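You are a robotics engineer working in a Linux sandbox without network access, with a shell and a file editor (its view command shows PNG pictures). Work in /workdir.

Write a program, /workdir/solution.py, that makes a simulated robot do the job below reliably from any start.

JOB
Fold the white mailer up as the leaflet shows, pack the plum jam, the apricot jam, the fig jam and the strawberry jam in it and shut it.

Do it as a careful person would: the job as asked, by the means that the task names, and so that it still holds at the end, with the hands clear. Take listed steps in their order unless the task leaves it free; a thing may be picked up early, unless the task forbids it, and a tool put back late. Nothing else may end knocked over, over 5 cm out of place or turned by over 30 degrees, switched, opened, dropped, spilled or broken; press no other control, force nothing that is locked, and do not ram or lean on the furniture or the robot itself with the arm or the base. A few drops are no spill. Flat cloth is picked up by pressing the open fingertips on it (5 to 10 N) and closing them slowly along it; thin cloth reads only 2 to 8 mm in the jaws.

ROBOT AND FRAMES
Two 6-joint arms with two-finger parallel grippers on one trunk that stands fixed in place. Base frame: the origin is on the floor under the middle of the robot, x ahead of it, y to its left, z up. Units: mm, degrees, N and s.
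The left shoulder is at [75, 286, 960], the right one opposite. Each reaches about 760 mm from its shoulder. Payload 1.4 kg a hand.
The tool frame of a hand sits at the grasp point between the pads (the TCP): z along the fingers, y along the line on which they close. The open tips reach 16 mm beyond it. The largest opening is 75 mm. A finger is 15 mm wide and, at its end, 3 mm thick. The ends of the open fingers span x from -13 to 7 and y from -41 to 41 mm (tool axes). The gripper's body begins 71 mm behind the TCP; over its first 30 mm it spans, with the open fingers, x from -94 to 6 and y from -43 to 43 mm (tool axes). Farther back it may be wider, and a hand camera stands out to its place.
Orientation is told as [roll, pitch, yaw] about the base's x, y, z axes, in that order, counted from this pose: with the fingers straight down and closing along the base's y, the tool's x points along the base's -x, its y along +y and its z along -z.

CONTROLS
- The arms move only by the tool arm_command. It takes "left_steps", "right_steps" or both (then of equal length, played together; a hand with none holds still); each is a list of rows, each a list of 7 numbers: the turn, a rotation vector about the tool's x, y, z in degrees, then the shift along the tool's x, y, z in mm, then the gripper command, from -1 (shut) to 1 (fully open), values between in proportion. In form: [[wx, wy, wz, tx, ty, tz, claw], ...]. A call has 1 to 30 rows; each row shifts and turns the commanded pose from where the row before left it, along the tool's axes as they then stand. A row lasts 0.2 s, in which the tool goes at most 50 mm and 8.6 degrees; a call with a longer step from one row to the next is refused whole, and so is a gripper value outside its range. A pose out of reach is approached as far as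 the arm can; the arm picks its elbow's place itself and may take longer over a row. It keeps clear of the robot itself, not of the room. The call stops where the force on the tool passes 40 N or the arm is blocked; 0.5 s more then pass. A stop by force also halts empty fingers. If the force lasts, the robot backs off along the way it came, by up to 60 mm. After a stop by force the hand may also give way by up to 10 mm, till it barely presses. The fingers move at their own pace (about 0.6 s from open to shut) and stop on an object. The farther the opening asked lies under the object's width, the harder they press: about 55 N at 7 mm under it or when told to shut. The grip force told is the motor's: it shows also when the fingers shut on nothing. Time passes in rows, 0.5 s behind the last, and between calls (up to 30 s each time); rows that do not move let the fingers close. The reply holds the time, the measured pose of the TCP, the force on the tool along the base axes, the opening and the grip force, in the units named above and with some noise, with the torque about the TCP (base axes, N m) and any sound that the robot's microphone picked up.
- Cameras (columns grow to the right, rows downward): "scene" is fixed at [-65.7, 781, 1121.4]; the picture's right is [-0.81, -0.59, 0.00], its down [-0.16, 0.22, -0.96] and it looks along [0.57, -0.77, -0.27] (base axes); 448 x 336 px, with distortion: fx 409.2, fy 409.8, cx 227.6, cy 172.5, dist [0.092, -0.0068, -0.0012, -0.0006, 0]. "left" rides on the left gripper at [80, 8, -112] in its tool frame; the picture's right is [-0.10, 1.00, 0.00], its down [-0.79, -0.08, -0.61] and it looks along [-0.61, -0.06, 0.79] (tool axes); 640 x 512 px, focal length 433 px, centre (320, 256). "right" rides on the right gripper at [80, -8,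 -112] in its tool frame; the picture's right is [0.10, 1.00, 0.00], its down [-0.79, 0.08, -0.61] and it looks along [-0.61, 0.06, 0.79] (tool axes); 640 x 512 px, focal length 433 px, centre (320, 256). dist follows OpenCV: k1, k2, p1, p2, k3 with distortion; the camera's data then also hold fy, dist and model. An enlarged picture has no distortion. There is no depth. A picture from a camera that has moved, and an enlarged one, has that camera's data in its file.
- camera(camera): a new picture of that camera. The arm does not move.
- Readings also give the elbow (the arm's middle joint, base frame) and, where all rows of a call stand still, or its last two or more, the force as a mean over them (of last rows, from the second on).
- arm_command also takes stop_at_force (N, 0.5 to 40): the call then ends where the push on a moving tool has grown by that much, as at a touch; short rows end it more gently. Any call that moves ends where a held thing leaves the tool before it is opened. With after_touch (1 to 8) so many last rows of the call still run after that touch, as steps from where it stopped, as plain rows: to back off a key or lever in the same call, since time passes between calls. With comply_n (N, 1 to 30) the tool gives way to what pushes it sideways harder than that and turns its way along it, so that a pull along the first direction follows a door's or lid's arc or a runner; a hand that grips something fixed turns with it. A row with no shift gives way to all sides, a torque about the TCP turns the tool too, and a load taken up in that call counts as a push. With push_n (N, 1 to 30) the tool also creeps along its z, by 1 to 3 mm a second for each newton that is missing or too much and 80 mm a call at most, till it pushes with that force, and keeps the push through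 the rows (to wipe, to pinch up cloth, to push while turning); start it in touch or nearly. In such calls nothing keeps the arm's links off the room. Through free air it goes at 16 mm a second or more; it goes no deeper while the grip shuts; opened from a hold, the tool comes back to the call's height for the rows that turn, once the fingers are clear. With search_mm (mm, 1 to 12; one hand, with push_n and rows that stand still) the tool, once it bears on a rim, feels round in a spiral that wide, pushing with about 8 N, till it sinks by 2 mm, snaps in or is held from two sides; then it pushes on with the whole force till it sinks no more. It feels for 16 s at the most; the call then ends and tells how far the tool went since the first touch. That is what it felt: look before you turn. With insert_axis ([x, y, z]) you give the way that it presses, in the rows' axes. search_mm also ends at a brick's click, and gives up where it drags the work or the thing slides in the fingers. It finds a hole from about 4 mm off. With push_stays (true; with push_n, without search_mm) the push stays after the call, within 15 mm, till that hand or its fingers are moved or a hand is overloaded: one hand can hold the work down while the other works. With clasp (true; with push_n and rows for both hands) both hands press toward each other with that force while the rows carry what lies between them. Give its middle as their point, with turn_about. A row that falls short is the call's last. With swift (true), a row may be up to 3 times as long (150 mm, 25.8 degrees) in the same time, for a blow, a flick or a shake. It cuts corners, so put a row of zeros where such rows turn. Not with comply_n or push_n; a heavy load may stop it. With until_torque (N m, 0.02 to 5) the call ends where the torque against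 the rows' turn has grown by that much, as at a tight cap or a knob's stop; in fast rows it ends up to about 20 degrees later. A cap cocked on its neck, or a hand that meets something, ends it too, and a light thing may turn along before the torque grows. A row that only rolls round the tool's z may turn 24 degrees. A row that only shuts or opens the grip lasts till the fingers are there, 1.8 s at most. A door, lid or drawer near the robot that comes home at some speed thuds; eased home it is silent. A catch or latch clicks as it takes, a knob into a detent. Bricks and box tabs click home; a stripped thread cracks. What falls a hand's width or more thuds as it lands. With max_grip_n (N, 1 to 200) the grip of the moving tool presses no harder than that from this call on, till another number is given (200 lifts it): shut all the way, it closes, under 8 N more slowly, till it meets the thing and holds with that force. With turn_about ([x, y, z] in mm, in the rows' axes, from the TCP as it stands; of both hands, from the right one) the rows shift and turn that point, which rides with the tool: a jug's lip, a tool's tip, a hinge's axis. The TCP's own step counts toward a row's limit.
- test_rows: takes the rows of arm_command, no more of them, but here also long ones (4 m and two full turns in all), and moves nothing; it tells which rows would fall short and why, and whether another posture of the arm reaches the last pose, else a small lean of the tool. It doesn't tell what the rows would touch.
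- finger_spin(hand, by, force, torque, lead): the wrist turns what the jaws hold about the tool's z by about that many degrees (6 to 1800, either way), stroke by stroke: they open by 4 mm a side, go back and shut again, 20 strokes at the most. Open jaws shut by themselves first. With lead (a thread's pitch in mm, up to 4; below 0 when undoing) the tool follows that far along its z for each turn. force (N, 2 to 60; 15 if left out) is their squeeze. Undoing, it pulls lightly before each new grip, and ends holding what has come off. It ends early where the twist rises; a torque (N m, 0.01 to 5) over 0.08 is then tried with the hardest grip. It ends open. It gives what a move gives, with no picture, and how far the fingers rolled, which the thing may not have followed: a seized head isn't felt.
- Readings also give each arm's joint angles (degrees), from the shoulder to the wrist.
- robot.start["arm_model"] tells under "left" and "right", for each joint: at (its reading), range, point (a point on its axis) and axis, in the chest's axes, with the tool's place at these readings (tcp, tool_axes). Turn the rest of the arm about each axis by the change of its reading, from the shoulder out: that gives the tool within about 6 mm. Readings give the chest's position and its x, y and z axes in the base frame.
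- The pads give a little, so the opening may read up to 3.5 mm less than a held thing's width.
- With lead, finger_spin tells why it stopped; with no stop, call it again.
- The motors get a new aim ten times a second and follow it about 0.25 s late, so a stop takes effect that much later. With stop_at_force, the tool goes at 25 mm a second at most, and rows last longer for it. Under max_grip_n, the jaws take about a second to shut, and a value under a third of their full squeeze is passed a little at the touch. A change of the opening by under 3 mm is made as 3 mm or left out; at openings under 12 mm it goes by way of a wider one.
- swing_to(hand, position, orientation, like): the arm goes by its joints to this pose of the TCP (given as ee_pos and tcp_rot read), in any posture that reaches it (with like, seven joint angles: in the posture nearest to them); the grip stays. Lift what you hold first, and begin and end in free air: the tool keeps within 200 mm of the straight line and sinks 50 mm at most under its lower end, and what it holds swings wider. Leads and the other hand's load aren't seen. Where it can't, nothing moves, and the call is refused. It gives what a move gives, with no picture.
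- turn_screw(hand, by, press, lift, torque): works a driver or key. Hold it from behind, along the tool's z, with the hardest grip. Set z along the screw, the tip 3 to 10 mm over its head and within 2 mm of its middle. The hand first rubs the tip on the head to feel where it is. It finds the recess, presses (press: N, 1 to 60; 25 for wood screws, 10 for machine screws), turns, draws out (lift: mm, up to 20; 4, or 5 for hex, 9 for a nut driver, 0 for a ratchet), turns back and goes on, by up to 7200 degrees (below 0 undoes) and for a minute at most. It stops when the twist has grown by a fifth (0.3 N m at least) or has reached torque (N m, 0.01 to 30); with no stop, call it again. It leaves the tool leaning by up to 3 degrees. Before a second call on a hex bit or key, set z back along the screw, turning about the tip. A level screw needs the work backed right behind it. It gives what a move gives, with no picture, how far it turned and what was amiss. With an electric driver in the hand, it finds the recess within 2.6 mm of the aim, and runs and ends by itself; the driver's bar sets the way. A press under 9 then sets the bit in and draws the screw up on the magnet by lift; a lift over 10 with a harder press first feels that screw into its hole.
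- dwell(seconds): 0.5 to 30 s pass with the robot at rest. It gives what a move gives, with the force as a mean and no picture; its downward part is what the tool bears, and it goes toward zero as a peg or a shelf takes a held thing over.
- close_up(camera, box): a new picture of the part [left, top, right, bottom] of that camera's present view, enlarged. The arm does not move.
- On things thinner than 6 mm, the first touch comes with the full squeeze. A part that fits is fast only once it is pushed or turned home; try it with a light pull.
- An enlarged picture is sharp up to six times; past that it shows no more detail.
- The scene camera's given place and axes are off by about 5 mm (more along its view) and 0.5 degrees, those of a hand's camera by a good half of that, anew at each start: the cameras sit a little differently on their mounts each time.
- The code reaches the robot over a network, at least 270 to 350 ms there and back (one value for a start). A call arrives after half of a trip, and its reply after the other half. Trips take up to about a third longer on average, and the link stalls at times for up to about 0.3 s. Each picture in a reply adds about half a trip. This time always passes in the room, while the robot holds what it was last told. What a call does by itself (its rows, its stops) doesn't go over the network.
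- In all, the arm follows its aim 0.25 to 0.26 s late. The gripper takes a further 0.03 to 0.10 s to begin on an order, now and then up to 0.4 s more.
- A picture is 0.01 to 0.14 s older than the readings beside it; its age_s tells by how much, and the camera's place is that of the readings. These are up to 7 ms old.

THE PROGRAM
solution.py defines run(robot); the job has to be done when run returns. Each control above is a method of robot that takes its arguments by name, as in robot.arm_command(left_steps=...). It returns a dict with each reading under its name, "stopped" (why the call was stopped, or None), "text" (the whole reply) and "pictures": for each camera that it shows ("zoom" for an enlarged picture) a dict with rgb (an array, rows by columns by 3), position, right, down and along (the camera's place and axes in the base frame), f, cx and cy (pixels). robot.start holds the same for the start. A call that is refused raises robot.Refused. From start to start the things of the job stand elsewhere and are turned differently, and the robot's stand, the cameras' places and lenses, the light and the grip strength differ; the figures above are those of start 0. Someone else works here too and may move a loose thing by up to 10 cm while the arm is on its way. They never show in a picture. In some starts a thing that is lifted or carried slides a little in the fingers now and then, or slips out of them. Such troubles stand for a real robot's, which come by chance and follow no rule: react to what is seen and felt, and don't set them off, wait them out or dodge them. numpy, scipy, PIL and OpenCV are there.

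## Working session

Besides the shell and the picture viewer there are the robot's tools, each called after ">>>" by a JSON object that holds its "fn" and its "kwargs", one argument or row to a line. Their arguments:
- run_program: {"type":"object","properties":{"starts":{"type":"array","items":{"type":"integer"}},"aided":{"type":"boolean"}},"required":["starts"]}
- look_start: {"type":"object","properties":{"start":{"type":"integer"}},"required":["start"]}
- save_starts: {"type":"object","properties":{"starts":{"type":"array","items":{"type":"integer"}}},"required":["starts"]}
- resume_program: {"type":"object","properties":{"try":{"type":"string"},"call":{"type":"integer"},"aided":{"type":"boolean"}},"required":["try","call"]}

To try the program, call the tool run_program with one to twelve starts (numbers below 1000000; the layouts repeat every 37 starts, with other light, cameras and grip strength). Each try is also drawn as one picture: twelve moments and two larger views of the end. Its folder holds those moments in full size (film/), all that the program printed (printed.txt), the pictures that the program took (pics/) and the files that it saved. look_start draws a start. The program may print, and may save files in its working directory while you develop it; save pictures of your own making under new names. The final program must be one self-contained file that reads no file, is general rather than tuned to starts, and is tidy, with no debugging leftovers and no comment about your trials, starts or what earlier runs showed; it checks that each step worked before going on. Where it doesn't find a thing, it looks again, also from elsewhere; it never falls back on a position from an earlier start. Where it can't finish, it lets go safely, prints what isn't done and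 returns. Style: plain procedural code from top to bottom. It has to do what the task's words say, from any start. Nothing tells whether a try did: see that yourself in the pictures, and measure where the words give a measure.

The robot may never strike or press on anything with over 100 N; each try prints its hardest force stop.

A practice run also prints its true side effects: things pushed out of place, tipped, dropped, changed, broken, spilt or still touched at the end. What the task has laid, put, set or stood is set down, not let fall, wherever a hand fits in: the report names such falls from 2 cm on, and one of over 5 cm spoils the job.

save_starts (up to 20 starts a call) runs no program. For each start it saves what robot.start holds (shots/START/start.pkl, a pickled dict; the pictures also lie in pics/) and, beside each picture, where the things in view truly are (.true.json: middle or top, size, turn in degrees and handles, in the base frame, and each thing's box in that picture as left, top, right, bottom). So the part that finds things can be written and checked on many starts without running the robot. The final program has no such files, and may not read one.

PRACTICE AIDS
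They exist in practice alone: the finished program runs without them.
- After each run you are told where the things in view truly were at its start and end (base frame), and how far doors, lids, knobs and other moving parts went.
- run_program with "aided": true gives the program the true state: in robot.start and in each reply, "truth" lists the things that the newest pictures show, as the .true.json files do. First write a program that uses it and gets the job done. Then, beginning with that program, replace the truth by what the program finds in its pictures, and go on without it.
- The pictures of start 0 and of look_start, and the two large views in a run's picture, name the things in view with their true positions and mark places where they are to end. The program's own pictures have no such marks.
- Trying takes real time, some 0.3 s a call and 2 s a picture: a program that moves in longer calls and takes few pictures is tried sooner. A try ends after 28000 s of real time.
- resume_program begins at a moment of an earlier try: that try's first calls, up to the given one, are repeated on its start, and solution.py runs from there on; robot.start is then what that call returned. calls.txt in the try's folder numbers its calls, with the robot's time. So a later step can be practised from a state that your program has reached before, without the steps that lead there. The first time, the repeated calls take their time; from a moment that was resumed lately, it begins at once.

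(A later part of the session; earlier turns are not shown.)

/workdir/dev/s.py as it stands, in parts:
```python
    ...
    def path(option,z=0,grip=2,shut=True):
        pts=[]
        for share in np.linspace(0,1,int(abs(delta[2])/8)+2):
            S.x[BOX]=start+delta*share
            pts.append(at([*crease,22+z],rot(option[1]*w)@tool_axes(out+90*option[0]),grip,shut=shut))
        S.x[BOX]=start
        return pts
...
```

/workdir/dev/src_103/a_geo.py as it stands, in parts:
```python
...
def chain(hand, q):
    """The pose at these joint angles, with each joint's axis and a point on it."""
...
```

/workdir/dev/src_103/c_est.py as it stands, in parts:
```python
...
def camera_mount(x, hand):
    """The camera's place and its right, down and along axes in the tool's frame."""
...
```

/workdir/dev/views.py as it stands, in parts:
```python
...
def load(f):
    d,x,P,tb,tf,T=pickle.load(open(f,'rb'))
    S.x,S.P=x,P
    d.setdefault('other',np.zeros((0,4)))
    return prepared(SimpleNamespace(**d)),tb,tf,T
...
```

```bash
cd /workdir; cat src/h_pack.py; cat dev/h.py
```

```text
# ---------------------------------------------------------------- packing

def jar_point(place, R, grip, shut):
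    """A way point with the pads round this point of a jar's axis."""
    return aim((place - R @ [-3, 0, 6], R), grip, shut=shut)


def seat_point(slant, seat, z, grip=44, shut=True):
    """The jar over its seat in the mailer; on its way down it keeps off the back wall."""
    u = seat[0] - 12 * (seat[0] > 0 and z > 15)
    return jar_point(world([u, seat[1], CARD + 31 + z]), box_frame(S.x)[1] @ tool_axes(0, 0, slant), grip, shut)


def plan_packing():
    seats = easiest('right', seat_point, [(abs(slant - 22) / 4, slant) for slant in range(14, 35, 4)],
                    lambda P: [P(seat, z) for seat in SEATS for z in (0, 80)])
    return SimpleNamespace(score=min(seats.score, plan_lid().score + 5))


def plan_jar(jar, seat):
    def point(option, z, grip=44, shut=True):
        azimuth = outward('right', jar) + option[1]
        return jar_point(jar + (z - 15) * UP, tool_axes(azimuth, azimuth, option[0]), grip, shut)

    options = [(abs(slant - 22) / 4 + abs(yaw) / 15, (slant, yaw)) for slant in range(14, 47, 4) for yaw in (0, -20, 20, -40, 40)]
    return easiest('right', point, options, lambda P: [P(0, 62), P(80, 62)],
                   further=lambda P: [seat_point(P.args[0][0], seat, z) for z in (0, 80)])


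def holds_jar():
    return 38 < gap('right') < 50


def set_down(point):
    """Lowers the jar by point(height) till something bears it, and opens the jaws."""
    move('right', [point(14)], 12, 2)
    free = S.reading['right_contact_force'][2]
    for z in (10, 7, 4, 1, -1.5, -4, -6.5):
        move('right', [point(z)], 4, 2)
        if S.reading['right_contact_force'][2] > free + 7:
            break
    S.carrying = False
    move('right', [point(z + 1, 54, False)], 15, 2, 200)
    move('right', [point(14, 54, False), point(75, 54, False)], 15, 2)


def carry(source, target, travel):
    """Takes the jar at source(0) and, after travel, sets it down at target(0); if that fails it puts the jar back."""
    move('right', [source(45, 62, False), source(0, 62, False)], 15, 1, 200)
    move('right', [source(0)], 15, 3, 35)
    if not holds_jar():
        raise Upset('the jaws missed the jar')
    S.carrying = True
    try:
        move('right', [source(80)], 15, 0)
        travel()
        if not holds_jar():
            raise Upset('the jar has slipped out')
        move('right', [target(70), target(16)], 12, 0)
        set_down(target)
    except Upset:
        if S.carrying and holds_jar():
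            move('right', [shifted(S.aim['right'], UP * max(source(80).p[2] - S.aim['right'].p[2], 0))], 15)
            go('right', source(80))
            set_down(source)
        raise
    finally:
        S.carrying = False


def free_spot():
    """A bare place on the table that is handy for the right arm."""
    spots = np.array(list(product(np.arange(S.edge + 60, 600, 15), S.tray[0][1] + np.arange(-30, 300, 15), [TABLE])))
    gaps = np.minimum(to_things(spots), cdist(spots, card_points(S.x)).min(axis=1) - 30)
    return spots[np.argmax(np.minimum(gaps, 75) - np.abs(np.linalg.norm(spots[:, :2] - [60, -300], axis=1) - 400) / 5)]


def stand_up(jar):
    """Grips a lying jar aslant from its lid's end and stands it on a free spot.

    Where the hand cannot get at that end, it lays the jar on the spot with the lid turned toward the arm.
    """
    spot, S.fetching = free_spot(), jar[:2]

    def lying(azimuth):
        return rot(azimuth * UP) @ rot([0, 90, 0])

    def source(option, z, grip=44, shut=True):
        flip, slant, roll, _ = option
        R = lying(jar[3]) @ rot(roll * UP) @ tool_axes(flip, 0, slant)
        return jar_point(jar[:3] + 3 * heading(jar[3]) + (z + 2) * UP, R, grip, shut)

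    def target(option, z, grip=44, shut=True):
        flip, slant, _, turn = option
        azimuth = outward('right', spot) + turn
        axes, height = (rot(azimuth * UP), 26) if slant < 60 else (lying(azimuth + 180), 24)
        return jar_point(spot + (height + z) * UP, axes @ tool_axes(flip, 0, slant), grip, shut)

    options = [(10 * (slant > 60) + abs(roll) / 15 + abs(turn) / 45, (flip, slant, roll, turn)) for flip in (0, 180)
               for slant in (42, 48, 54, 70, 90, 110, 128) for roll in range(-45, 46, 15) for turn in range(-90, 91, 30)]
    plan = easiest('right', source, options, lambda P: [P(0, 62), P(80, 62), target(P.args[0], 0), target(P.args[0], 80)])
    if plan.score <= -15:
        raise Unfinished('a fallen jar cannot be reached')
    go('right', shifted(plan.point(35, 75, False), -45 * plan.point(0).R[:, 2]), rest=2)
    score, seen = lying_near(look('right'), jar, 15, 15)
    if score > 0.4:
        jar[:] = seen
    carry(plan.point, partial(target, plan.option), lambda: go('right', target(plan.option, 80)))


def gather_jars():
    """Finds the jars that are not packed yet, and stands up one that has fallen over."""
    check_seats()
    for _ in range(4):
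        views = find_jars()
        if len(S.jars) >= len(S.free):
            return
        stand_up(find_fallen_jar(views))
    raise Unfinished('a fallen jar cannot be stood up')


def pack_jar(_):
    """Takes the farthest jar and stands it on the next free seat, the back row first."""
    if len(S.jars) < len(S.free):
        return gather_jars()
    if S.free == SEATS:
        placed_for(PACKING_PLACE, plan_packing, 105)
    S.jars.sort(key=lambda jar: np.linalg.norm(jar - [60, -300]))
    S.fetching = S.jars.pop()
    jar, seat = np.array([*S.fetching, JAR_TOP]), S.free[0]
    plan = plan_jar(jar, seat)
    over_seat = partial(seat_point, plan.option[0], seat)
    park('left')
    go('right', plan.point(60, 75, False), rest=2)
    lid = lid_near(look('right'), jar)
    if lid is None:
        raise Upset('the jar is no longer there')
    jar[:] = lid
    carry(plan.point, over_seat, lambda: approach('right', lambda: over_seat(80)))
    if not lids_in(look('right'), world([*seat, 0]), 22):
        raise Upset('the jar does not stand on its seat')
    S.free = S.free[1:]
    if not S.free:
        check_seats()


def pack():
    until(lambda: not S.free, pack_jar, 'not all the jars are in the mailer', 16)


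# ---------------------------------------------------------------- shutting

# Points of the frame that is printed on the outside of the lid, each with the way across its line.
FRAME = np.array([(220, v, -CARD / 2, 1, 0, 0) for v in range(-55, 56, 3)]
                 + [(u, 66 * s, -CARD / 2, 0, 1, 0) for u in range(170, 211, 4) for s in (1, -1)])

LID_POSTURES = [(abs(slant) / 5 + abs(v) / 20, (flip, slant, v))
                for flip in (1, -1) for slant in range(-40, 41, 8) for v in (-20, 0, 20)]
# How the tuck flap is pinched in and lowered behind the front wall: the lid's angle, where it is touched, and the tuck's crease.
TUCKING = [(120, 72, 70), (121, 70, 90), (123, 68, 110), (126, 66, 126), (130, 66, 135), (140, 66, 135), (150, 66, 133),
           (158, 66, 121)]


def lid_point(option, angle, radius, tilt=0, force=0, out=0, ahead=0, grip=75, tuck=None):
    """A way point with one fingertip on the lid, which stands at this angle to the level; 180 is shut.

    With tuck, the other fingertip is on the tuck flap and holds its crease at that angle.
    """
    flip, slant, v = option

    def along(direction):
        return np.array([cos(direction), 0, sin(direction)])

    hinge = np.array([57.5, v, 64.5])
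    tip = hinge + radius * along(angle) + (1.4 + out) * along(angle - 90) + ahead * along(270 - tilt)
    if tuck is not None:
        span = (hinge + 110.5 * along(angle) + np.interp(tuck, [70, 130], [44, 35]) * along(angle + tuck)
                + 1.4 * along(angle + tuck - 90) - tip)
        tilt, grip = np.degrees(np.arctan2(span[2], -span[0])), min(np.linalg.norm(span), 75)
    return at(tip, rot([0, tilt, 0]) @ rot([slant, 0, 0]) @ tool_axes(90 * flip), grip, -flip, force * along(angle + 90))


def plan_lid():
    start = min(90 + fold('lid'), 50)
    return easiest('left', lid_point, LID_POSTURES,
                   lambda P: [P(start, 122, 40, 0, 9, -60), P(start, 122, 40, 0, 9, 24), P(180, 95, out=115)],
                   further=lambda P: [P(50, 112, 40, ahead=24), P(90, 92, 27), P(120, 74, tuck=52), P(158, 66, tuck=117),
                                      P(180, 95, -8)])


def frame_support(x, view):
    """How well the frame that is printed on the lid shows where this state has it."""
    steps = np.arange(-4.0, 4.1, 0.5)
    points = (FRAME[:, None, :3] + steps[:, None] * FRAME[:, None, 3:]).reshape(-1, 3)
    pixels = project(view, camera_pose(x, view), on_panels(panel_poses(x), np.full(len(points), family('lid')[0]), points))
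    bright = sample(view.tones[..., 0], pixels).reshape(len(FRAME), -1)
    line = np.clip((np.minimum(bright[:, :-8], bright[:, 8:]) - bright[:, 4:-4]) / 0.1, 0, 1) * (1 - 0.25 * np.abs(steps[4:-4]))
    return np.sum((line.max(axis=1) - 0.2) * sample(view.clear, pixels).reshape(len(FRAME), -1).min(axis=1))


def check_lid():
    """Sees how far the lid is shut. That takes several views, as a lid that is shut shows few edges of its own.

    Between the views the lid counts as standing, so that the hand keeps clear of it.
    """
    angles, scores = np.r_[-80.0:70:3, 70:94], []
    expect(FOLD['lid'], 25, 50)
    for view in views_of('left', world([0, 0, 40]), [(*posture[:3], posture[3] + 30) for posture in SURVEY]):
        expect(FOLD['lid'], 88, 40)
        if see(view):
            states = [np.where(np.arange(len(S.x)) == FOLD['lid'], angle, S.x) for angle in angles]
            scores.append([support(x, view) + 4 * frame_support(x, view) for x in states])
        if len(scores) == 3:
            return expect(FOLD['lid'], angles[np.argmax(np.sum(scores, axis=0))], 2)
        expect(FOLD['lid'], 25, 50)
    raise Upset('the lid cannot be made out')


def reopen_lid():
    """Pushes a half-open lid back by the edge of its tuck flap, which gives both creases their spring again."""
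    def point(option, u, z):
        flip, slant, v = option
        return at([u, v, z], rot([0, 30, 0]) @ rot([slant, 0, 0]) @ tool_axes(90 * flip))

    P = easiest('left', point, LID_POSTURES, lambda P: [P(-105, 170), P(-105, 118)],
                further=lambda P: [P(55, 118), P(-40, 175)]).point
    approach('left', lambda: P(-105, 170))
    doubt([FOLD['lid'], FOLD['tuck']], 35)
    move('left', [P(-105, 118), P(55, 118), P(55, 118), P(-60, 118), P(-75, 175)], 12, 2)
    for name, angle in (('lid', 10), ('tuck', 75)):
        expect(FOLD[name], angle, 20)
    survey('left', ['lid'])


def shut_lid(attempt):
    """Hooks the lid, swings it over, guides the tuck flap in behind the front wall and presses the lid home.

    The tuck flap loses its spring if it is pinched far, so it is pinched harder only after it has missed.
    """
    if 22 < fold('lid') < 70:
        reopen_lid()
    P, start = plan_lid().point, 90 + fold('lid')
    if start < 50:
        approach('left', lambda: P(start, 122, 40, 0, 9, -60))
        move('left', [P(start, 122, 40, 0, 9, 24), P(start, 112, 40, 0, ahead=24)], 15)
        move('left', [P(angle, 112, 40, ahead=24) for angle in np.linspace(start, 50, 5)], 12)
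    else:
        approach('left', lambda: P(start, 92, np.interp(start, [60, 90, 125, 160], [38, 27, 27, -8]), 0, 12, -80))
    doubt(FOLD['lid'], 50)
    if start < 160:
        first = np.clip(start + 2, 120, 140)
        swung = [P(angle, 93, tilt) for angle, tilt in ((60, 38), (75, 32), (90, 27), (105, 26), (116, 32)) if angle > start - 15]
        move('left', swung + [P(first, 74, tuck=52)], 11)
        tucking = [P(max(angle, first), radius, tuck=tuck + 5 * attempt * (tuck > 120)) for angle, radius, tuck in TUCKING]
        move('left', tucking[:5], 6, 3)
        move('left', tucking[5:], 6, 2)
        move('left', [P(163, 70, -17, 3, grip=51), P(167, 77, -10, 4, grip=61)], 6, 0)
    move('left', [P(170, 85, -8, 4), P(175, 92, -8, 6)], 8, 2)
    move('left', [P(181, 95, -8, 12)], 8, 3)
    move('left', [P(180, 95, -8, 0, 10), P(180, 95, -8, 0, 70), P(180, 95, 0, 0, 115)], 12, 2)
    check_lid()


def shut():
    until(lambda: fold('lid') > 88.5, shut_lid, 'the lid does not stay shut')


# ---------------------------------------------------------------- the job

def begin(robot):
    S.robot, S.reading = robot, robot.start
    begin_estimate()
    S.joints, S.way = {hand: read_joints(hand) for hand in SIDE}, {hand: np.zeros(6) for hand in SIDE}
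    S.aim = {hand: aim(true_pose(hand), 75) for hand in SIDE}
    S.command, S.reckoned, S.holding, S.locked, S.pressed = {}, {}, {}, set(), set()
    S.edge, S.far, S.tray, S.jars, S.fetching = 140, 2000, None, [], np.zeros(2)
    S.free, S.carrying, S.clicked, S.pushed = SEATS, False, False, False
    for hand in SIDE:
        forget_aim(hand)


def find_things(_):
    """Finds the blank, the table's edge and the jars, and learns the errors of the arms on the way."""
    locate(LIKELY)
    for hand in SIDE:
        calibrate(hand)
    S.edge = find_table_edge()
    S.far = max(card_points(S.x)[:, 0].max() + 25, S.edge + 445)
    find_tray()


def look_round():
    until(lambda: S.tray is not None, find_things, 'the arms cannot look round', 3)


def run(robot):
    begin(robot)
    steps = [(look_round, 'finding the things'), (fold_up, 'folding the mailer up'), (pack, 'packing the jars'),
             (shut, 'shutting the lid')]
    try:
        while steps:
            steps[0][0]()
            steps.pop(0)
    except (Upset, Unfinished, robot.Refused) as trouble:
        print(f'Stopped because {trouble}. Not done: ' + ', '.join(what for _, what in steps) + '.')
    clear_hands()


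# ---- dev harness
import pickle, time, traceback
np.set_printoptions(precision=1,suppress=True,linewidth=220)
LOG=open('log.txt','w')
D=SimpleNamespace(shares=[],n=0,T={},fresh=set(),verbose=True)
def say(*a): print(*a,file=LOG,flush=True)
SHORT={'front wall':'front','back wall':'back','lid':'lid','tuck flap':'tuck'}
for _n,_s in (('left',1),('right',-1)):
    for _a,_b in (('outer wall','outer'),('wall top','top'),('inner wall','inner'),('front ear','front ear'),('back ear','back ear'),('lid wing','wing')): SHORT[f'{_n} {_a}']=(_b,_s)
LONG={v:'white mailer '+k for k,v in SHORT.items()}
def nm(k): return k if isinstance(k,str) else ''.join(w[0] for w in k[0].split())+'.LR'[k[1]]
def tfolds(): return {SHORT[n[13:]]:t['now'] for n,t in D.T.items() if 'now' in t and n[13:] in SHORT}
def tbox():
    m=D.T.get('white mailer')
    return None if m is None else np.array([*m['centre'][:2],m['yaw']+90])
def tstate():
    m=D.T.get('white mailer')
    if m is None: return ''
    return ' '.join(f'{nm(k)}={v:.0f}' for k,v in tfolds().items() if abs(v)>1.5 and LONG[k] in D.fresh and k not in getattr(S,'locked',()))+f" B{tbox()}"+(f" tilt{m['tilt']} z{m['centre'][2]}" if m['tilt'] else '')
def local(p):
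    o,A=box_frame(S.x); return (p-o)@A
class Spy:
    def __init__(s,r): s.r=r; s.Refused=getattr(r,'Refused',Exception); s.start=r.start; s.eat(r.start)
    def eat(s,r):
        if 'truth' in r: D.fresh={t['name'] for t in r['truth']}
        for t in r.get('truth',[]): D.T[t['name']]=t
    def __getattr__(s,k):
        def f(**a):
            try: r=getattr(s.r,k)(**a)
            except s.Refused as e: say('   !! refused',k,str(e)[:200]); raise
            D.n+=1; s.eat(r)
            for l in r['text'].split('\n'):
                if k=='arm_command' and l.strip() and not l.startswith(('left_','right_','chest','clock')) and 'joints allow' not in l and 'stops so far' not in l and ('held thing' not in l or S.carrying): say('   !!',D.n,l[:150],*([r['left_contact_force'],r['right_contact_force']] if 'limit' in l else []))
            return r
        return f
def st(tag='',*hands):
    o=[]
    for h in hands:
        p,R=true_pose(h); A=box_frame(S.x)[1]
        o+=[h[0],local(p+TIP*R[:,2]).round(),'F',(np.array(S.reading[h+'_contact_force'])@A).round(),'g',gap(h),round(squeeze(h))]
    say('  .',D.n,tag,*o,tstate())
def snap(size=110,at=(0,0,50)):
    print('snap',file=open('snaps.txt','a')); p=D.scene
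    d=world(at)-p['position']; u=p['cx']+p['f']*(d@p['right'])/(d@p['along']); v=p['cy']+p['f']*(d@p['down'])/(d@p['along'])
    h=size*p['f']/(d@p['along'])
    S.robot.close_up(camera='scene',box=[int(max(0,u-h*4/3)),int(max(0,v-h)),int(min(448,u+h*4/3)),int(min(336,v+h))])
def checkpoint(name):
    pickle.dump(({k:v for k,v in vars(S).items() if k!='robot'},vars(D)),open(f'cp_{name}.pkl','wb'))
def resume(robot,tr,name):
    a,b=pickle.load(open(f'/workdir/runs/{tr}/cp_{name}.pkl','rb'))
    S.pressed=set(WINGS); vars(S).update(a); vars(D).update(b); S.robot=Spy(robot)
def _safe(f,/,*a,**k):
    try: f(*a,**k)
    except Exception: say('   ?? harness',traceback.format_exc()[-300:])
def _wrap(name,before=None,after=None):
    f=globals()[name]
    def g(*a,**k):
        if before: _safe(before,*a,**k)
        r=f(*a,**k)
        if after: _safe(after,r,*a,**k)
        return r
    globals()[name]=g
def _desc(a):
    if isinstance(a,SimpleNamespace): return f"{a.hand[0]} {a.score:.0f} {np.round(a.option,0).tolist() if not any(isinstance(o,tuple) for o in np.atleast_1d(np.array(a.option,object))) else [o if isinstance(o,tuple) else round(o) for o in a.option]}"
    return nm(a) if isinstance(a,tuple) and isinstance(a[0],str) else str(a)
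def _title(n):
    def f(*a,**k):
        if not S.holding and not S.carrying: checkpoint(D.n)
        say(f"== {D.n} t{S.reading.get('clock',0):.0f}",n,*map(_desc,[*a,*k.values()]),S.x[BOX].round())
    return f
for _n in 'slide drag lift_flap fold_flap press_flap hold_down grip_wall raise_front_wall raise_back_wall fold_ear roll_over latch close_side pack_jar square_wing reopen_lid shut_lid recover find_jars check_seats push_tray stand_up fold_up pack shut'.split(): _wrap(_n,_title(_n))
def _looked(v,hand):
    if v is not None: pickle.dump((dict(vars(v),tones=None,clear=None),S.x,S.P,tbox(),tfolds(),D.T),open(f'v{D.n:03d}.pkl','wb'))
_wrap('look',None,_looked)
_wrap('fit_view',None,lambda r,*a,**k: D.shares.append(round(float(r),2)))
def _bf0(v,*a): D.shares=[]; D.l0=local(true_pose(v.hand)[0]); D.unsure=[n for n in CREASES if spread(n)>3]
def _bf1(r,v,*a):
    T=tfolds(); say('  fit',D.n,v.hand[0],D.shares,'' if r else 'FAILED','moved',(local(true_pose(v.hand)[0])-D.l0).round(),*(['off',(S.x[BOX]-tbox()).round()] if tbox() is not None else []),
        *[f"{nm(n)}={fold(n):.0f}~{spread(n):.0f}/{T.get(n,np.nan):.0f}{'' if LONG[n] in D.fresh else '?'}"+('WRONG' if LONG[n] in D.fresh and spread(n)<5 and abs(T[n]-fold(n))>6 else '') for n in CREASES if n in D.unsure or (LONG[n] in D.fresh and abs(T.get(n,0)-fold(n))>6 and n not in S.locked)])
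_wrap('best_fit',_bf0,_bf1)
_wrap('drive',None,lambda r,ways,*a,**k: st('',*[h for h in ways if S.aim[h].p[2]<TABLE+getattr(D,"zlog",130) or S.carrying]) if any(S.aim[h].p[2]<TABLE+getattr(D,"zlog",130) for h in ways) or S.carrying else None)
_wrap('set_jaws',None,lambda r,h,*a,**k: st('jaws',h))
_wrap('lids_in',None,lambda r,*a,**k: say('  lids',D.n,*[l.round() for l in r],'true',*[np.array(t['centre']) for n,t in D.T.items() if n.endswith(' jam') and 'goal' not in n and n in D.fresh]))
_wrap('lying_near',None,lambda r,v,j,h,t: h and say('  lying',D.n,round(r[0],2),r[1].round(),*[(t['centre'],t['tilt']) for n,t in D.T.items() if n.endswith(' jam') and 'goal' not in n and n in D.fresh and t['tilt']]))
_wrap('check_seats',None,lambda r: say('  free',S.free))
_wrap('lid_near',None,lambda r,*a: say('  lid near',r))
_wrap('carry',lambda s,*a: say('  carry',s.args))
_wrap('table_edge_in',None,lambda r,v: say('  edge in',D.n,v.hand[0],r))
_wrap('locate',None,lambda r,*a: say('  located',D.n,S.x[BOX],tstate()))
_wrap('find_table_edge',None,lambda r,*a: say('  edge',r))
_wrap('check_lid',None,lambda r: say('  lid seen at',fold('lid'),tstate()))
def _ups(s,*a): Exception.__init__(s,*a); say('   !! UPSET',D.n,*a,'in',[f.name for f in traceback.extract_stack()[-8:-1] if f.name not in('g','<lambda>')])
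Upset.__init__=_ups
Unfinished.__init__=lambda s,*a:(Exception.__init__(s,*a),say('   !! UNFINISHED',D.n,*a))[0]
_run=run
def run(robot):
    D.scene={k:v for k,v in robot.start['pictures']['scene'].items() if k!='rgb'}
    try: _run(Spy(robot))
    except Exception: say('   !! ERROR',traceback.format_exc())
    say('== end',D.n,S.reading.get('clock'),tstate())
```

```bash
cd /workdir; ls runs/104_start231 | head -30; ls runs/104_start231 | wc -l; awk '/^== 10[0-9]/,/^== 13[0-9]/' runs/104_start231/log.txt | cut -c1-210 | head -50; sed -n 108,126p runs/104_start231/calls.txt | cut -c1-200; cat dev/index.py
```

```text
calls.txt
cp_106.pkl
cp_113.pkl
cp_115.pkl
cp_118.pkl
cp_124.pkl
cp_126.pkl
cp_129.pkl
cp_136.pkl
cp_146.pkl
cp_155.pkl
cp_162.pkl
cp_172.pkl
cp_180.pkl
cp_191.pkl
cp_200.pkl
cp_208.pkl
cp_226.pkl
cp_235.pkl
cp_256.pkl
cp_263.pkl
cp_327.pkl
cp_411.pkl
cp_430.pkl
cp_437.pkl
cp_444.pkl
cp_451.pkl
cp_50.pkl
cp_56.pkl
cp_66.pkl
144
== 106 t282 fold_flap l 13 [1, 10] wR [334. 193.  13.]
  . 107  l [186. -91.  73.] F [-0. -0.  1.] g 75.0 0 wL=90 wR=27 B[348. 186.  11.]
  fit 108 l [0.97]  moved [-3.  6. -1.] off [-10.   0.   2.]
  . 110  l [179. -65.  11.] F [ 1. -5. 16.] g 36.1 0 wL=90 wR=105 B[345. 189.  12.]
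  . 111  l [181. -56.   0.] F [-1. -3. 15.] g 5.3 0 wL=90 wR=140 B[345. 189.  12.]
  . 112  l [184. -91.  88.] F [-3.  1. -0.] g 74.8 0 wL=90 wR=75 B[346. 189.  12.]
  fit 113 l [0.23, 0.6, 0.57]  moved [-33.   6.  -3.] off [22. -5.  3.] wR=77~1/75
== 113 t306 drag [350 195  12] [368. 184.  15.]
  . 114  l [185.  78.  86.] F [ 2. -1.  0.] g 44.4 0 wL=90 wR=75 B[346. 189.  12.]
  fit 115 l [0.17, 0.91]  moved [ 33. -14.   0.] off [-14.   3.   2.]
   !! UPSET 115 the mailer has been moved in ['raise_flap', 'until', 'stroke', 'placed_for', 'drag', 'approach']
== 115 t312 recover [332. 192.  14.]
  . 116  l [215.  66.  86.] F [ 4. -1. -1.] g 60.3 0 wL=90 wR=75 B[346. 189.  12.]
  fit 118 l [0.93]  moved [ 6. -4. -1.] off [-21.   6.   1.]
== 118 t320 press_flap l 13 [1, 5] wR [325. 195.  13.]
  . 119  l [185. -57.  85.] F [-3.  2. -0.] g 75.0 0 wL=90 wR=75 B[346. 189.  12.]
  fit 120 l [0.97]  moved [-9.  3.  0.] off [-11.   5.   1.]
  . 121  l [184. -58.  -0.] F [-1.  1. 13.] g 75.0 0 wL=90 wR=59 B[340. 193.  16.]
  . 122  l [180. -29.   1.] F [ 0.  0. 19.] g 19.3 5 wL=90 wR=149 B[340. 192.  16.]
  . 123  l [198. -70.  88.] F [-4.  2. -1.] g 74.8 0 wL=90 wR=83 B[341. 194.  17.]
  fit 124 l [0.16, 0.58, 0.58]  moved [-38.  -6.  -1.] off [25. -1.  2.] wR=86~1/83
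== 124 t340 drag [370 200   8] [366. 193.  19.]
  . 125  l [187.  80.  87.] F [ 3. -1. -0.] g 43.7 0 wL=90 wR=83 B[341. 194.  17.]
  fit 126 l [0.0, 0.7]  moved [ 58. -20.   1.] off [-39.   5.   0.]
   !! UPSET 126 the mailer has been moved in ['raise_flap', 'until', 'stroke', 'placed_for', 'drag', 'approach']
== 126 t346 recover [302. 199.  17.]
  fit 129 l [0.89]  moved [-17.   6.  -0.] off [-21.   5.   1.]
== 129 t355 drag [370 200   8] [320. 199.  18.]
  . 130  l [188.  79.  86.] F [-3.  1. -0.] g 43.7 0 wL=90 wR=83 B[341. 194.  17.]
  fit 131 l [1.0]  moved [-3. -1.  1.] off [-17.   5.   2.]
  . 132  l [186.  79.  21.] F [0. 0. 1.] g 43.7 0 wL=90 wR=83 B[341. 194.  17.]
  . 133  l [184.  79.  17.] F [-1.  0. -0.] g 2.3 50 wL=90 wR=83 B[341. 195.  17.]
  . 134  l [240.  27.  23.] F [-3.  1. -1.] g 2.3 31 wL=89 wR=83 B[389. 191.   7.] tilt1 z775.0
  . 135  l [185.  75.  84.] F [-1.  1. -1.] g 43.2 0 wL=89 wR=83 B[389. 191.   6.]
  fit 136 l [0.94]  moved [-5.  1. -0.] off [-14.   8.   2.]
== 136 t371 lift_flap l 14 [-1, 0] iL 1 [375. 199.   8.]
108 287.2 s camera
109 293.6 s arm_command
110 297.5 s arm_command
111 301.6 s arm_command
112 306.3 s arm_command
113 306.7 s camera
114 312.3 s arm_command
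115 312.7 s camera
116 315.9 s arm_command
117 320.2 s arm_command
118 320.6 s camera
119 326.1 s arm_command
120 326.4 s camera
121 330.9 s arm_command
122 336.0 s arm_command
123 340.5 s arm_command
124 340.9 s camera
125 346.4 s arm_command
126 346.8 s camera
import re,glob,pickle,os,numpy as np
out=pickle.load(open('/workdir/dev/index.pkl','rb')) if os.path.exists('/workdir/dev/index.pkl') else {}
for f in sorted(glob.glob('/workdir/runs/*/log.txt')):
    b=int(f.split('/')[3][:3])
    if b<81: continue
    d=os.path.dirname(f); last=''
    for l in open(f):
        if l.startswith('=='): last=(l.split()+[''])[3]
        if not l.startswith('  fit'): continue
        n=int(l.split()[1]); p=f'{d}/v{n:03d}.pkl'
        if p in out or not os.path.exists(p): continue
        v,x,P,tb,tf,T=pickle.load(open(p,'rb'))
        out[p]=dict(hand=v['hand'],q=v['q'],way=v['way'],line=l,step=last,sh=eval(re.search(r'\[[^\]]*\]',l)[0]),mv=np.array([float(x) for x in re.search(r'moved \[([^\]]*)\]',l)[1].split()]))
pickle.dump(out,open('/workdir/dev/index.pkl','wb')); print(len(out))
```

```bash
cd /workdir; ls runs/104_start231/pics | head -60 | tr '\n' ' '; cat runs/104_start231/pics/$(ls runs/104_start231/pics | grep json | grep -v true | sed -n 30p); cat dev/views.py | head -40
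```

```text
000_left.json 000_left.png 000_right.json 000_right.png 000_scene.json 000_scene.png 006_left.json 006_left.png 009_left.json 009_left.png 012_left.json 012_left.png 014_left.json 014_left.png 017_left.json 017_left.png 019_left.json 019_left.png 022_left.json 022_left.png 025_left.json 025_left.png 027_left.json 027_left.png 030_left.json 030_left.png 035_right.json 035_right.png 038_right.json 038_right.png 040_right.json 040_right.png 043_right.json 043_right.png 046_right.json 046_right.png 048_right.json 048_right.png 055_left.json 055_left.png 057_left.json 057_left.png 063_right.json 063_right.png 065_right.json 065_right.png 068_right.json 068_right.png 070_right.json 070_right.png 072_right.json 072_right.png 077_left.json 077_left.png 086_left.json 086_left.png 088_left.json 088_left.png 098_left.json 098_left.png {"position": [491.3, 438.5, 936.6], "right": [-0.2149, 0.9736, 0.0769], "down": [0.3186, -0.0046, 0.9479], "along": [0.9232, 0.2282, -0.3092], "f": 432.6, "cx": 320.0, "cy": 256.0, "age_s": 0.122}"""montage of saved views: views.py cols width overlay files..."""
import sys,pickle,glob,os
exec(''.join(open(f).read() for f in sorted(glob.glob('/workdir/src/[a-y]_*.py'))))
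def load(f):
    d,x,P,tb,tf,T=pickle.load(open(f,'rb'))
    S.x,S.P=x,P
    d.setdefault('other',np.zeros((0,4)))
    return prepared(SimpleNamespace(**d)),tb,tf,T
def overlay(v,label=''):
    im=v.rgb[:400].copy(); e=outline(S.x,v)
    if len(e.at):
        c=contrast_along(v,e,np.arange(-2,2.1)).max(1)
        for a,n,k in zip(e.at,e.normal,c): cv2.line(im,tuple(np.int32(a*8+.5)),tuple(np.int32((a+4*n)*8+.5)),(0,160,0) if k>.35 else (255,0,0),2,cv2.LINE_AA,3)
    cv2.putText(im,label,(5,25),0,.8,(0,0,255),2); return im
def sheet(ims,cols,w,out='/workdir/pics/m.png'):
    ims=[cv2.resize(i,(w,int(i.shape[0]*w/i.shape[1])),interpolation=cv2.INTER_AREA) for i in ims]
    while len(ims)%cols: ims.append(ims[0]*0)
    cv2.imwrite(out,np.vstack([np.hstack(ims[k:k+cols]) for k in range(0,len(ims),cols)])[...,::-1])
if __name__=='__main__':
    ims=[]
    for f in sys.argv[3:]:
        v=load(f)[0]; im=v.rgb[:420].copy(); cv2.putText(im,os.path.basename(f)[:-4]+v.hand[0],(5,25),0,.9,(255,0,0),2); ims.append(im)
    sheet(ims,int(sys.argv[1]),int(sys.argv[2]))
```

```bash
cd /workdir; cat > /tmp/cmp.py <<'E'
import sys,json,glob,pickle,os
exec(''.join(open(f).read() for f in sorted(glob.glob('/workdir/src/[a-y]_*.py'))))
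np.set_printoptions(precision=1,suppress=True,linewidth=200)
for run in sys.argv[1:]:
    vs=sorted(glob.glob(run+'/v*.pkl'),key=lambda f:int(os.path.basename(f)[1:-4]))
    js=sorted([f for f in glob.glob(run+'/pics/*.json') if 'true' not in f and not os.path.basename(f).startswith('000')],key=lambda f:int(os.path.basename(f).split('_')[0]))
    print(run,len(vs),len(js))
    for v,j in zip(vs,js):
        d=pickle.load(open(v,'rb'))[0]; c=json.load(open(j))
        p,R=chain(d['hand'],d['q'])[:2]
        place,axes=camera_mount(np.zeros(90),d['hand'])
        e=p+R@place-c['position']; a=np.degrees(np.linalg.norm(R@axes[:,2]-c['along']))
        if np.linalg.norm(e)>3 or d['q'][2]<33: print(os.path.basename(v),os.path.basename(j),e,round(a,1),d['q'],c['age_s'])
E
python3 /tmp/cmp.py runs/104_start231 runs/104_start232 runs/104_start227
```

```text
runs/104_start231 104 104
v113.pkl 142_left.json [ 0.6 -2.2 -0.9] 0.2 [19.5 62.4 31.7 72.1 96.1 31.9] 0.123
v124.pkl 155_left.json [-0.5 -1.9 -0.4] 0.2 [15.2 63.2 30.3 73.6 93.2 27.6] 0.096
runs/104_start232 113 113
v274.pkl 317_right.json [0.8 1.1 0.3] 0.1 [54.7 55.  31.  76.9 91.  -3.1] 0.031
runs/104_start227 105 105
v102.pkl 129_left.json [0.8 1.5 0.2] 0.1 [15.8 62.  32.7 73.9 95.1 21.5] 0.017
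```

```bash
cd /workdir; awk '/^== 24[0-9]/,/^== 30[0-9]/' runs/104_start232/log.txt | cut -c1-200 | head -60; cat dev/vshow.py; cat dev/vtest.py
```

```text
"""vshow.py cols width files... : overlay of the fit made from the saved prior"""
import sys; sys.path.insert(0,'/workdir/dev')
from views import *
ims=[]
for f in sys.argv[3:]:
    v,tb,tf,T=load(f); S.locked=set(); r=see(v)
    ims.append(overlay(v,f.split('/')[-2][-3:]+os.path.basename(f)[:-4]+v.hand[0]+' '+str(r)))
sheet(ims,int(sys.argv[1]),int(sys.argv[2]))
import sys,time; sys.path.insert(0,'/workdir/dev')
from views import *
np.set_printoptions(precision=1,suppress=True,linewidth=200)
def nm(k): return k if isinstance(k,str) else ''.join(w[0] for w in k[0].split())+'.LR'[k[1]]
def tip(v):
    p,R=chain(v.hand,v.q+joint_error(S.x,v.hand,v.load,v.way))[:2]; o,A=box_frame(S.x); return (p+(TIP+50)*R[:,2]-o)@A
rng=np.random.default_rng(0); bad=[]; E=[]
for f in sys.argv[1:]:
    v,tb,tf,T=load(f); x0,P0=S.x.copy(),S.P.copy(); r0=fit_view(v); t0=tip(v); ref=S.x.copy()
    e=outline(S.x,v); cnt={n:int((e.panel==k).sum()) for k,n in enumerate(PANELS)}
    out=[]
    for trial in range(2):
        S.x,S.P=x0.copy(),P0.copy(); S.x[BOX]+=rng.normal(0,[7,7,2.5]); doubt(BOX,[7,7,2.5])
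        big=[n for n in CREASES if cnt[n]>12 and (abs(ref[FOLD[n]])>10 or n in ('tuck','front',('wing',1),('wing',-1)))]
        for n in CREASES:
            if abs(ref[FOLD[n]])>5: expect(FOLD[n],ref[FOLD[n]]+rng.normal(0,3),4)
        w=big[rng.integers(len(big))] if big else None
        if w: expect(FOLD[w],ref[FOLD[w]]+rng.uniform(-45,45),30)
        r=fit_view(v); d=tip(v)-t0; fe=fold(w)-ref[FOLD[w]] if w else 0; E.append((np.linalg.norm(d),abs(fe)))
        out.append(f'{r:.2f} {d} {nm(w) if w else ""} {fe:.0f}±{np.sqrt(S.P[FOLD[w],FOLD[w]]) if w else 0:.0f}')
        if np.linalg.norm(d)>3.5 or abs(fe)>5: bad.append(overlay(v,f[5:8]+f[-8:-4]+' '+(nm(w) if w else ''))); print(f[5:8],f[-8:-4],f'{r0:.2f}',out[-1])
E=np.array(E); print(len(E),'pos',np.percentile(E[:,0],[50,80,90,95]),'fold',np.percentile(E[:,1],[50,80,90,95]))
if bad: sheet(bad[:12],4,490)
```

```bash
cd /workdir; python3 dev/vshow.py 2 640 runs/104_start232/v251.pkl runs/104_start232/v272.pkl runs/104_start232/v274.pkl runs/104_start232/v285.pkl
```

```text
(no output)
```

View /workdir/pics/m.png

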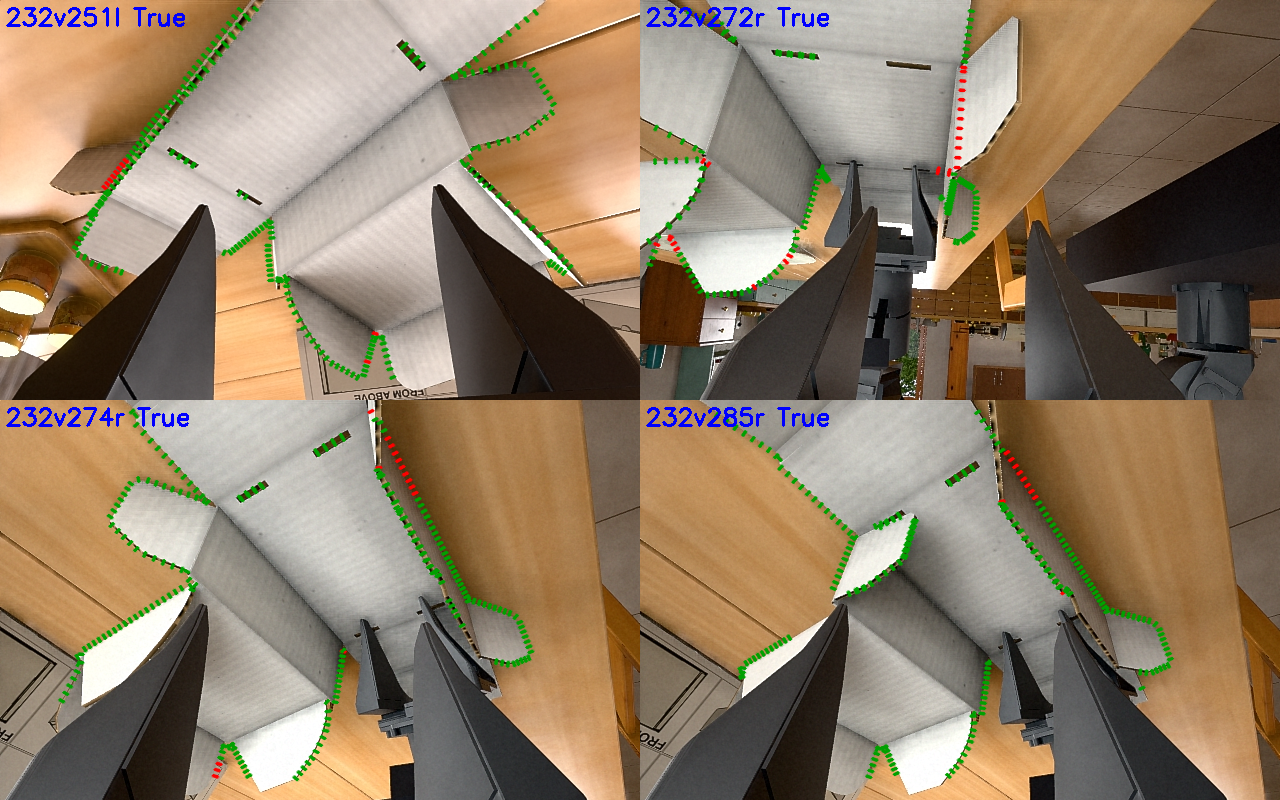

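```bash
cd /workdir; grep -n "^==" runs/104_start232/log.txt | sed -n 12,40p | cut -c1-120; awk '/^== 2[45][0-9]/,/^== 3[0-9][0-9]/' runs/104_start232/log.txt | cut -c1-200 | head -60
```

```text
113:== 124 t339 lift_flap l 14 [-1, 0] iL 0 [337. 197.  13.]
123:== 133 t363 lift_flap l 14 [1, 0] iR 0 [328. 199.  13.]
133:== 143 t389 drag [360 185  62] [332. 193.  13.]
141:== 150 t410 lift_flap l 14 [-1, 0] tuck 0 [360. 188.  62.]
152:== 161 t440 fold_flap l 14 [-1, 0] tuck [357. 183.  62.]
159:== 169 t462 fold_flap l 14 [-1, 0] tuck [355. 176.  62.]
166:== 178 t485 lift_flap l 14 [1, 0] front 0 [355. 177.  62.]
176:== 188 t509 lift_flap l 14 [1, 0] front 1 [355. 176.  62.]
187:== 198 t534 fold_flap l 14 [1, 0] front [356. 178.  63.]
194:== 206 t557 raise_front_wall 0 [354. 178.  65.]
195:== 206 t557 drag [390 160  22] [354. 178.  65.]
203:== 214 t575 hold_down l 13 [(85, 50), -34, -64, 10] [390. 160.  23.]
218:== 231 t620 raise_back_wall 0 [390. 160.  23.]
219:== 231 t620 hold_down r 14 [(-23, -5), 0, 0, 30] [390. 160.  23.]
234:== 251 t685 close_side right 0 [392. 163.  23.]
235:== 251 t685 drag [390 195   0] [392. 163.  23.]
243:== 258 t704 hold_down l 14 [(0, 62), 90, -90, 25] [392. 196.   0.]
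247:== 262 t719 fold_ear r 14 [-1, 0, 0, 44] [392. 197.   1.]
258:== 274 t752 fold_ear r 12 [-1, -15, 0, 44] [391. 198.   1.]
269:== 285 t781 roll_over r 14 25 [396. 199.   4.]
278:== 293 t804 latch right [395. 195.   4.]
331:== 349 t925 close_side right 1 [395. 194.   3.]
332:== 349 t925 hold_down l 14 [(0, 62), 90, -90, 25] [395. 194.   3.]
336:== 353 t940 roll_over r 14 25 [396. 193.   4.]
343:== 360 t960 latch right [395. 193.   3.]
359:== 377 t1005 close_side left 0 [394. 192.   3.]
360:== 377 t1005 grip_wall r 13 46 [394. 192.   3.]
365:== 383 t1024 fold_ear l 14 [1, 0, 0, 44] [398. 191.   3.]
375:== 392 t1047 fold_ear l 13 [1, 10, 0, 44] [394. 190.   4.]
== 251 t685 close_side right 0 [392. 163.  23.]
== 251 t685 drag [390 195   0] [392. 163.  23.]
  . 252  l [-58.  -0.  88.] F [-0.  2.  1.] g 44.0 0 feR=-34 front=80 feL=-34 beR=-40 back=82 beL=-38 lid=-74 B[392. 164.  23.]
  fit 253 l [0.69]  moved [ 0.  1. -1.] off [ 0. -2. -0.] feL=-40~15/-34 feR=1~1/-34WRONG beR=-38~15/-40
  . 254  l [-58.  -1.  22.] F [0. 0. 1.] g 44.0 0 feR=-34 front=80 feL=-34 beR=-40 back=82 beL=-38 B[392. 164.  23.]
  . 255  l [-57.  -0.  20.] F [-1.  1. -0.] g 3.5 1 feR=-34 front=88 feL=-34 beR=-40 back=81 beL=-38 B[392. 164.  24.]
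  . 256  l [-41.  54.  23.] F [ 1. -1. -2.] g 2.2 29 feR=-34 front=88 feL=-34 beR=-40 back=81 beL=-36 B[389. 199.   1.] tilt1 z773.0
  . 257  l [-57.   1.  87.] F [ 0.  0. -1.] g 43.2 0 feR=-34 front=88 feL=-34 beR=-40 back=81 beL=-36 lid=-73 B[389. 199.   1.]
  fit 258 l [0.78]  moved [-2. -2.  0.] off [ 3. -3. -1.] feL=-40~15/-34 feR=1~1/-34WRONG beR=-38~15/-40
== 258 t704 hold_down l 14 [(0, 62), 90, -90, 25] [392. 196.   0.]
  . 260  l [ -3.  64. 101.] F [1. 0. 0.] g 50.2 0 front=88 feL=-34 back=81 wR=90 beL=-36 iL=21 lid=-73 wL=70 B[389. 199.   1.]
  fit 261 l [0.94]  moved [ 2. -0. -0.] off [ 3. -2.  0.] feL=-40~15/-34 beR=-38~15/-40?
  . 262  l [-5. 63. -1.] F [-1.  1. 19.] g 50.2 0 feR=-34 front=88 feL=-34 back=81 beL=-36 iL=21 lid=-73 wL=70 B[390. 199.   1.]
== 262 t719 fold_ear r 14 [-1, 0, 0, 44] [392. 197.   1.]
  . 264  r [ -58. -145.  102.] F [-0.  0.  2.] g 54.0 0 feR=-34 front=88 iR=21 feL=-34 back=81 beL=-36 iL=21 B[390. 199.   1.]
  fit 265 r [0.85]  moved [3. 1. 1.] off [ 0. -3. -0.] feL=-35~1/-34 feR=1~1/-34WRONG beR=-43~6/-40?
  . 266  r [ -82. -113.   10.] F [-1. -2.  1.] g 14.5 0 feR=-32 front=81 iR=21 feL=-34 back=81 beL=-36 B[390. 199.   1.]
  . 267  r [ -48. -103.   17.] F [-2. -2.  2.] g 44.5 0 feR=-16 front=84 iR=21 feL=-34 back=81 beL=-36 B[390. 198.   1.]
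  . 268  r [-49. -70.  47.] F [-2. -2.  1.] g 52.5 0 feR=-26 front=90 feL=-34 back=81 beL=-36 iL=21 B[390. 198.   1.]
  . 269  r [-69. -51.  41.] F [-2. -2.  1.] g 38.5 0 feR=-26 front=90 feL=-34 back=81 beL=-36 iL=21 B[390. 198.   1.]
  . 270  r [-58. -56.  37.] F [-0.  0. -1.] g 11.5 0 feR=-26 front=89 feL=-34 back=81 beL=-36 iL=21 B[390. 198.   1.]
  . 271  r [ -57. -145.  102.] F [-0. -0. -1.] g 54.5 0 feR=-26 front=89 iR=21 feL=-34 back=81 beL=-36 iL=21 B[390. 198.   1.]
  fit 272 r [0.82]  moved [ 1. -0. -0.] off [-0. -2. -0.] feR=92~30/-26 beR=-45~4/-40?
  fit 274 r [0.88]  moved [-2. -2. -0.] off [ 1. -0.  0.] feR=177~1/-26WRONG beR=-40~1/-40?
== 274 t752 fold_ear r 12 [-1, -15, 0, 44] [391. 198.   1.]
  . 275  r [  59. -153.  102.] F [ 2.  2. -0.] g 54.0 0 front=89 iR=21 feL=-34 beR=-39 back=81 wR=90 beL=-36 iL=21 B[390. 198.   1.]
  fit 276 r [0.69]  moved [-2.  3.  0.] off [ 2. -3.  0.]
  . 277  r [ 113. -111.   13.] F [-5. -2.  0.] g 15.0 0 front=89 feL=-34 beR=-39 back=81 wR=90 beL=-36 iL=21 B[390. 198.   1.]
  . 278  r [  48. -117.    7.] F [ 3. -0.  0.] g 43.5 0 front=89 iR=21 feL=-34 beR=48 back=86 beL=-36 B[390. 198.   1.]
  . 279  r [ 53. -84.  39.] F [ 3.  1. -0.] g 54.5 0 front=89 feL=-34 beR=106 back=81 wR=90 beL=-36 B[390. 198.   1.]
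  . 280  r [ 70. -66.  45.] F [-4. -7.  2.] g 38.5 0 front=89 feL=-34 beR=145 back=81 wR=91 beL=-39 lid=-80 B[393. 199.   3.]
  . 281  r [ 71. -67.  42.] F [ -4. -10.  10.] g 12.2 7 front=89 feL=-34 beR=172 back=81 wR=102 beL=-38 B[395. 200.   4.]
  . 282  r [  59. -153.  102.] F [ 0. -0. -2.] g 54.2 0 front=89 iR=21 feL=-34 beR=93 back=81 beL=-38 iL=21 B[395. 200.   4.]
  fit 283 r [0.72]  moved [-13.  -3.   0.] off [ 2. -5. -0.] beR=101~6/93
  fit 285 r [0.9]  moved [ 1. -4.  0.] off [ 1. -1. -0.] feR=177~2/-26WRONG beR=96~1/93?
== 285 t781 roll_over r 14 25 [396. 199.   4.]
  . 286  r [  34. -199.   94.] F [ 2.  2. -0.] g 60.0 0 front=89 iR=21 feL=-34 back=81 beL=-38 iL=21 B[395. 200.   4.]
  fit 287 r [0.87]  moved [2. 4. 1.] off [-0. -5. -0.]
  . 288  r [  33. -231.    6.] F [ 0. -1.  2.] g 0.0 38 front=89 iR=21 feL=-34 back=81 beL=-38 iL=21 B[395. 200.   4.]
  . 289  r [  33. -213.    5.] F [-0. -2.  2.] g 0.0 38 front=89 iR=20 feL=-34 back=81 beL=-38 iL=21 B[395. 200.   4.]
  . 290  r [  34. -188.   38.] F [ 1. -0.  0.] g 0.0 38 front=89 oR=4 tR=8 iR=40 feL=-34 back=81 beL=-38 iL=21 B[395. 200.   4.]
  . 291  r [ 36. -77.  89.] F [-2. -3.  8.] g 40.0 0 front=88 oR=81 tR=11 iR=40 feL=-34 beR=93 back=81 beL=-38 B[395. 200.   4.]
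  . 292  r [ 46. -45.  56.] F [-7. -3. 25.] g 28.2 0 oR=94 tR=60 iR=42 feL=-34 beR=124 back=82 wR=91 beL=-38 B[395. 200.   4.]
  . 293  r [ 48. -53.  60.] F [-1.  4. 17.] g 10.2 0 oR=94 tR=58 iR=45 feL=-34 beR=122 back=82 wR=91 beL=-38 B[395. 200.   4.]
== 293 t804 latch right [395. 195.   4.]
  . 294  r [ 46. -53.  62.] F [-4.  3. 12.] g 13.0 0 front=84 oR=93 tR=58 iR=46 feL=-34 beR=120 back=82 beL=-38 B[395. 200.   4.]
  . 295 jaws r [ 46. -55.  61.] F [-3.  3. 12.] g 7.5 0 front=84 oR=93 tR=58 iR=46 feL=-34 beR=119 back=82 beL=-38 B[395. 200.   4.]
  . 296 jaws r [ 46. -53.  62.] F [-2.  3. 12.] g 14.0 0 front=84 oR=92 tR=58 iR=48 feL=-34 beR=116 back=82 beL=-38 B[395. 200.   4.]
  . 297  r [ 45. -54.  62.] F [-1.  4. 10.] g 14.0 0 front=84 oR=91 tR=58 iR=49 feL=-34 beR=113 back=82 beL=-38 B[395. 200.   4.]
  . 298 jaws r [ 45. -56.  62.] F [-1.  3. 11.] g 9.8 0 front=84 oR=90 tR=58 iR=50 feL=-34 beR=111 back=82 beL=-38 B[395. 200.   4.]
  . 299  r [ 45. -57.  55.] F [-8.  1. 22.] g 9.8 0 front=83 oR=93 tR=49 iR=66 feL=-34 beR=113 back=83 beL=-38 B[395. 200.   4.]
  . 300  r [ 42. -64.  42.] F [ 2.  5. 11.] g 9.0 0 front=84 oR=88 tR=66 iR=89 feL=-34 beR=89 back=83 beL=-38 B[395. 199.   4.]
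  . 301  r [ 39. -61.  35.] F [-1.  7. 18.] g 9.2 0 front=83 oR=88 tR=82 iR=68 feL=-34 beR=89 back=83 beL=-38 B[395. 199.   4.]
  . 302  r [ 37. -59.  34.] F [ 8.  9. 16.] g 9.2 0 front=83 oR=88 tR=85 iR=63 feL=-34 beR=89 back=84 beL=-38 B[395. 199.   4.]
  . 303  r [ 38. -61.  30.] F [-2.  5. 23.] g 9.2 0 front=83 oR=88 tR=88 iR=62 feL=-34 beR=89 back=84 beL=-38 B[395. 199.   4.]
  . 304  r [ 35. -58.  31.] F [ 8.  9. 22.] g 9.0 0 front=83 oR=88 tR=90 iR=59 feL=-34 beR=89 back=84 beL=-38 B[395. 199.   4.]
  . 305  r [ 36. -59.  25.] F [ 0.  8. 22.] g 9.0 0 front=83 oR=88 tR=90 iR=58 feL=-34 beR=89 back=84 beL=-38 B[395. 199.   4.]
  . 306  r [ 33. -56.  28.] F [ 8. 11. 21.] g 8.8 0 front=83 oR=89 tR=91 iR=58 feL=-34 beR=89 back=84 beL=-38 B[395. 199.   4.]
  . 307  r [ 33. -57.  22.] F [ 1.  8. 24.] g 9.0 0 front=83 oR=89 tR=92 iR=59 feL=-34 beR=89 back=84 beL=-38 B[395. 199.   4.]
  . 308 jaws r [ 33. -55.  22.] F [ 2.  9. 23.] g 12.8 0 front=83 oR=89 tR=93 iR=59 feL=-34 beR=89 back=85 beL=-38 B[395. 199.   4.]
```

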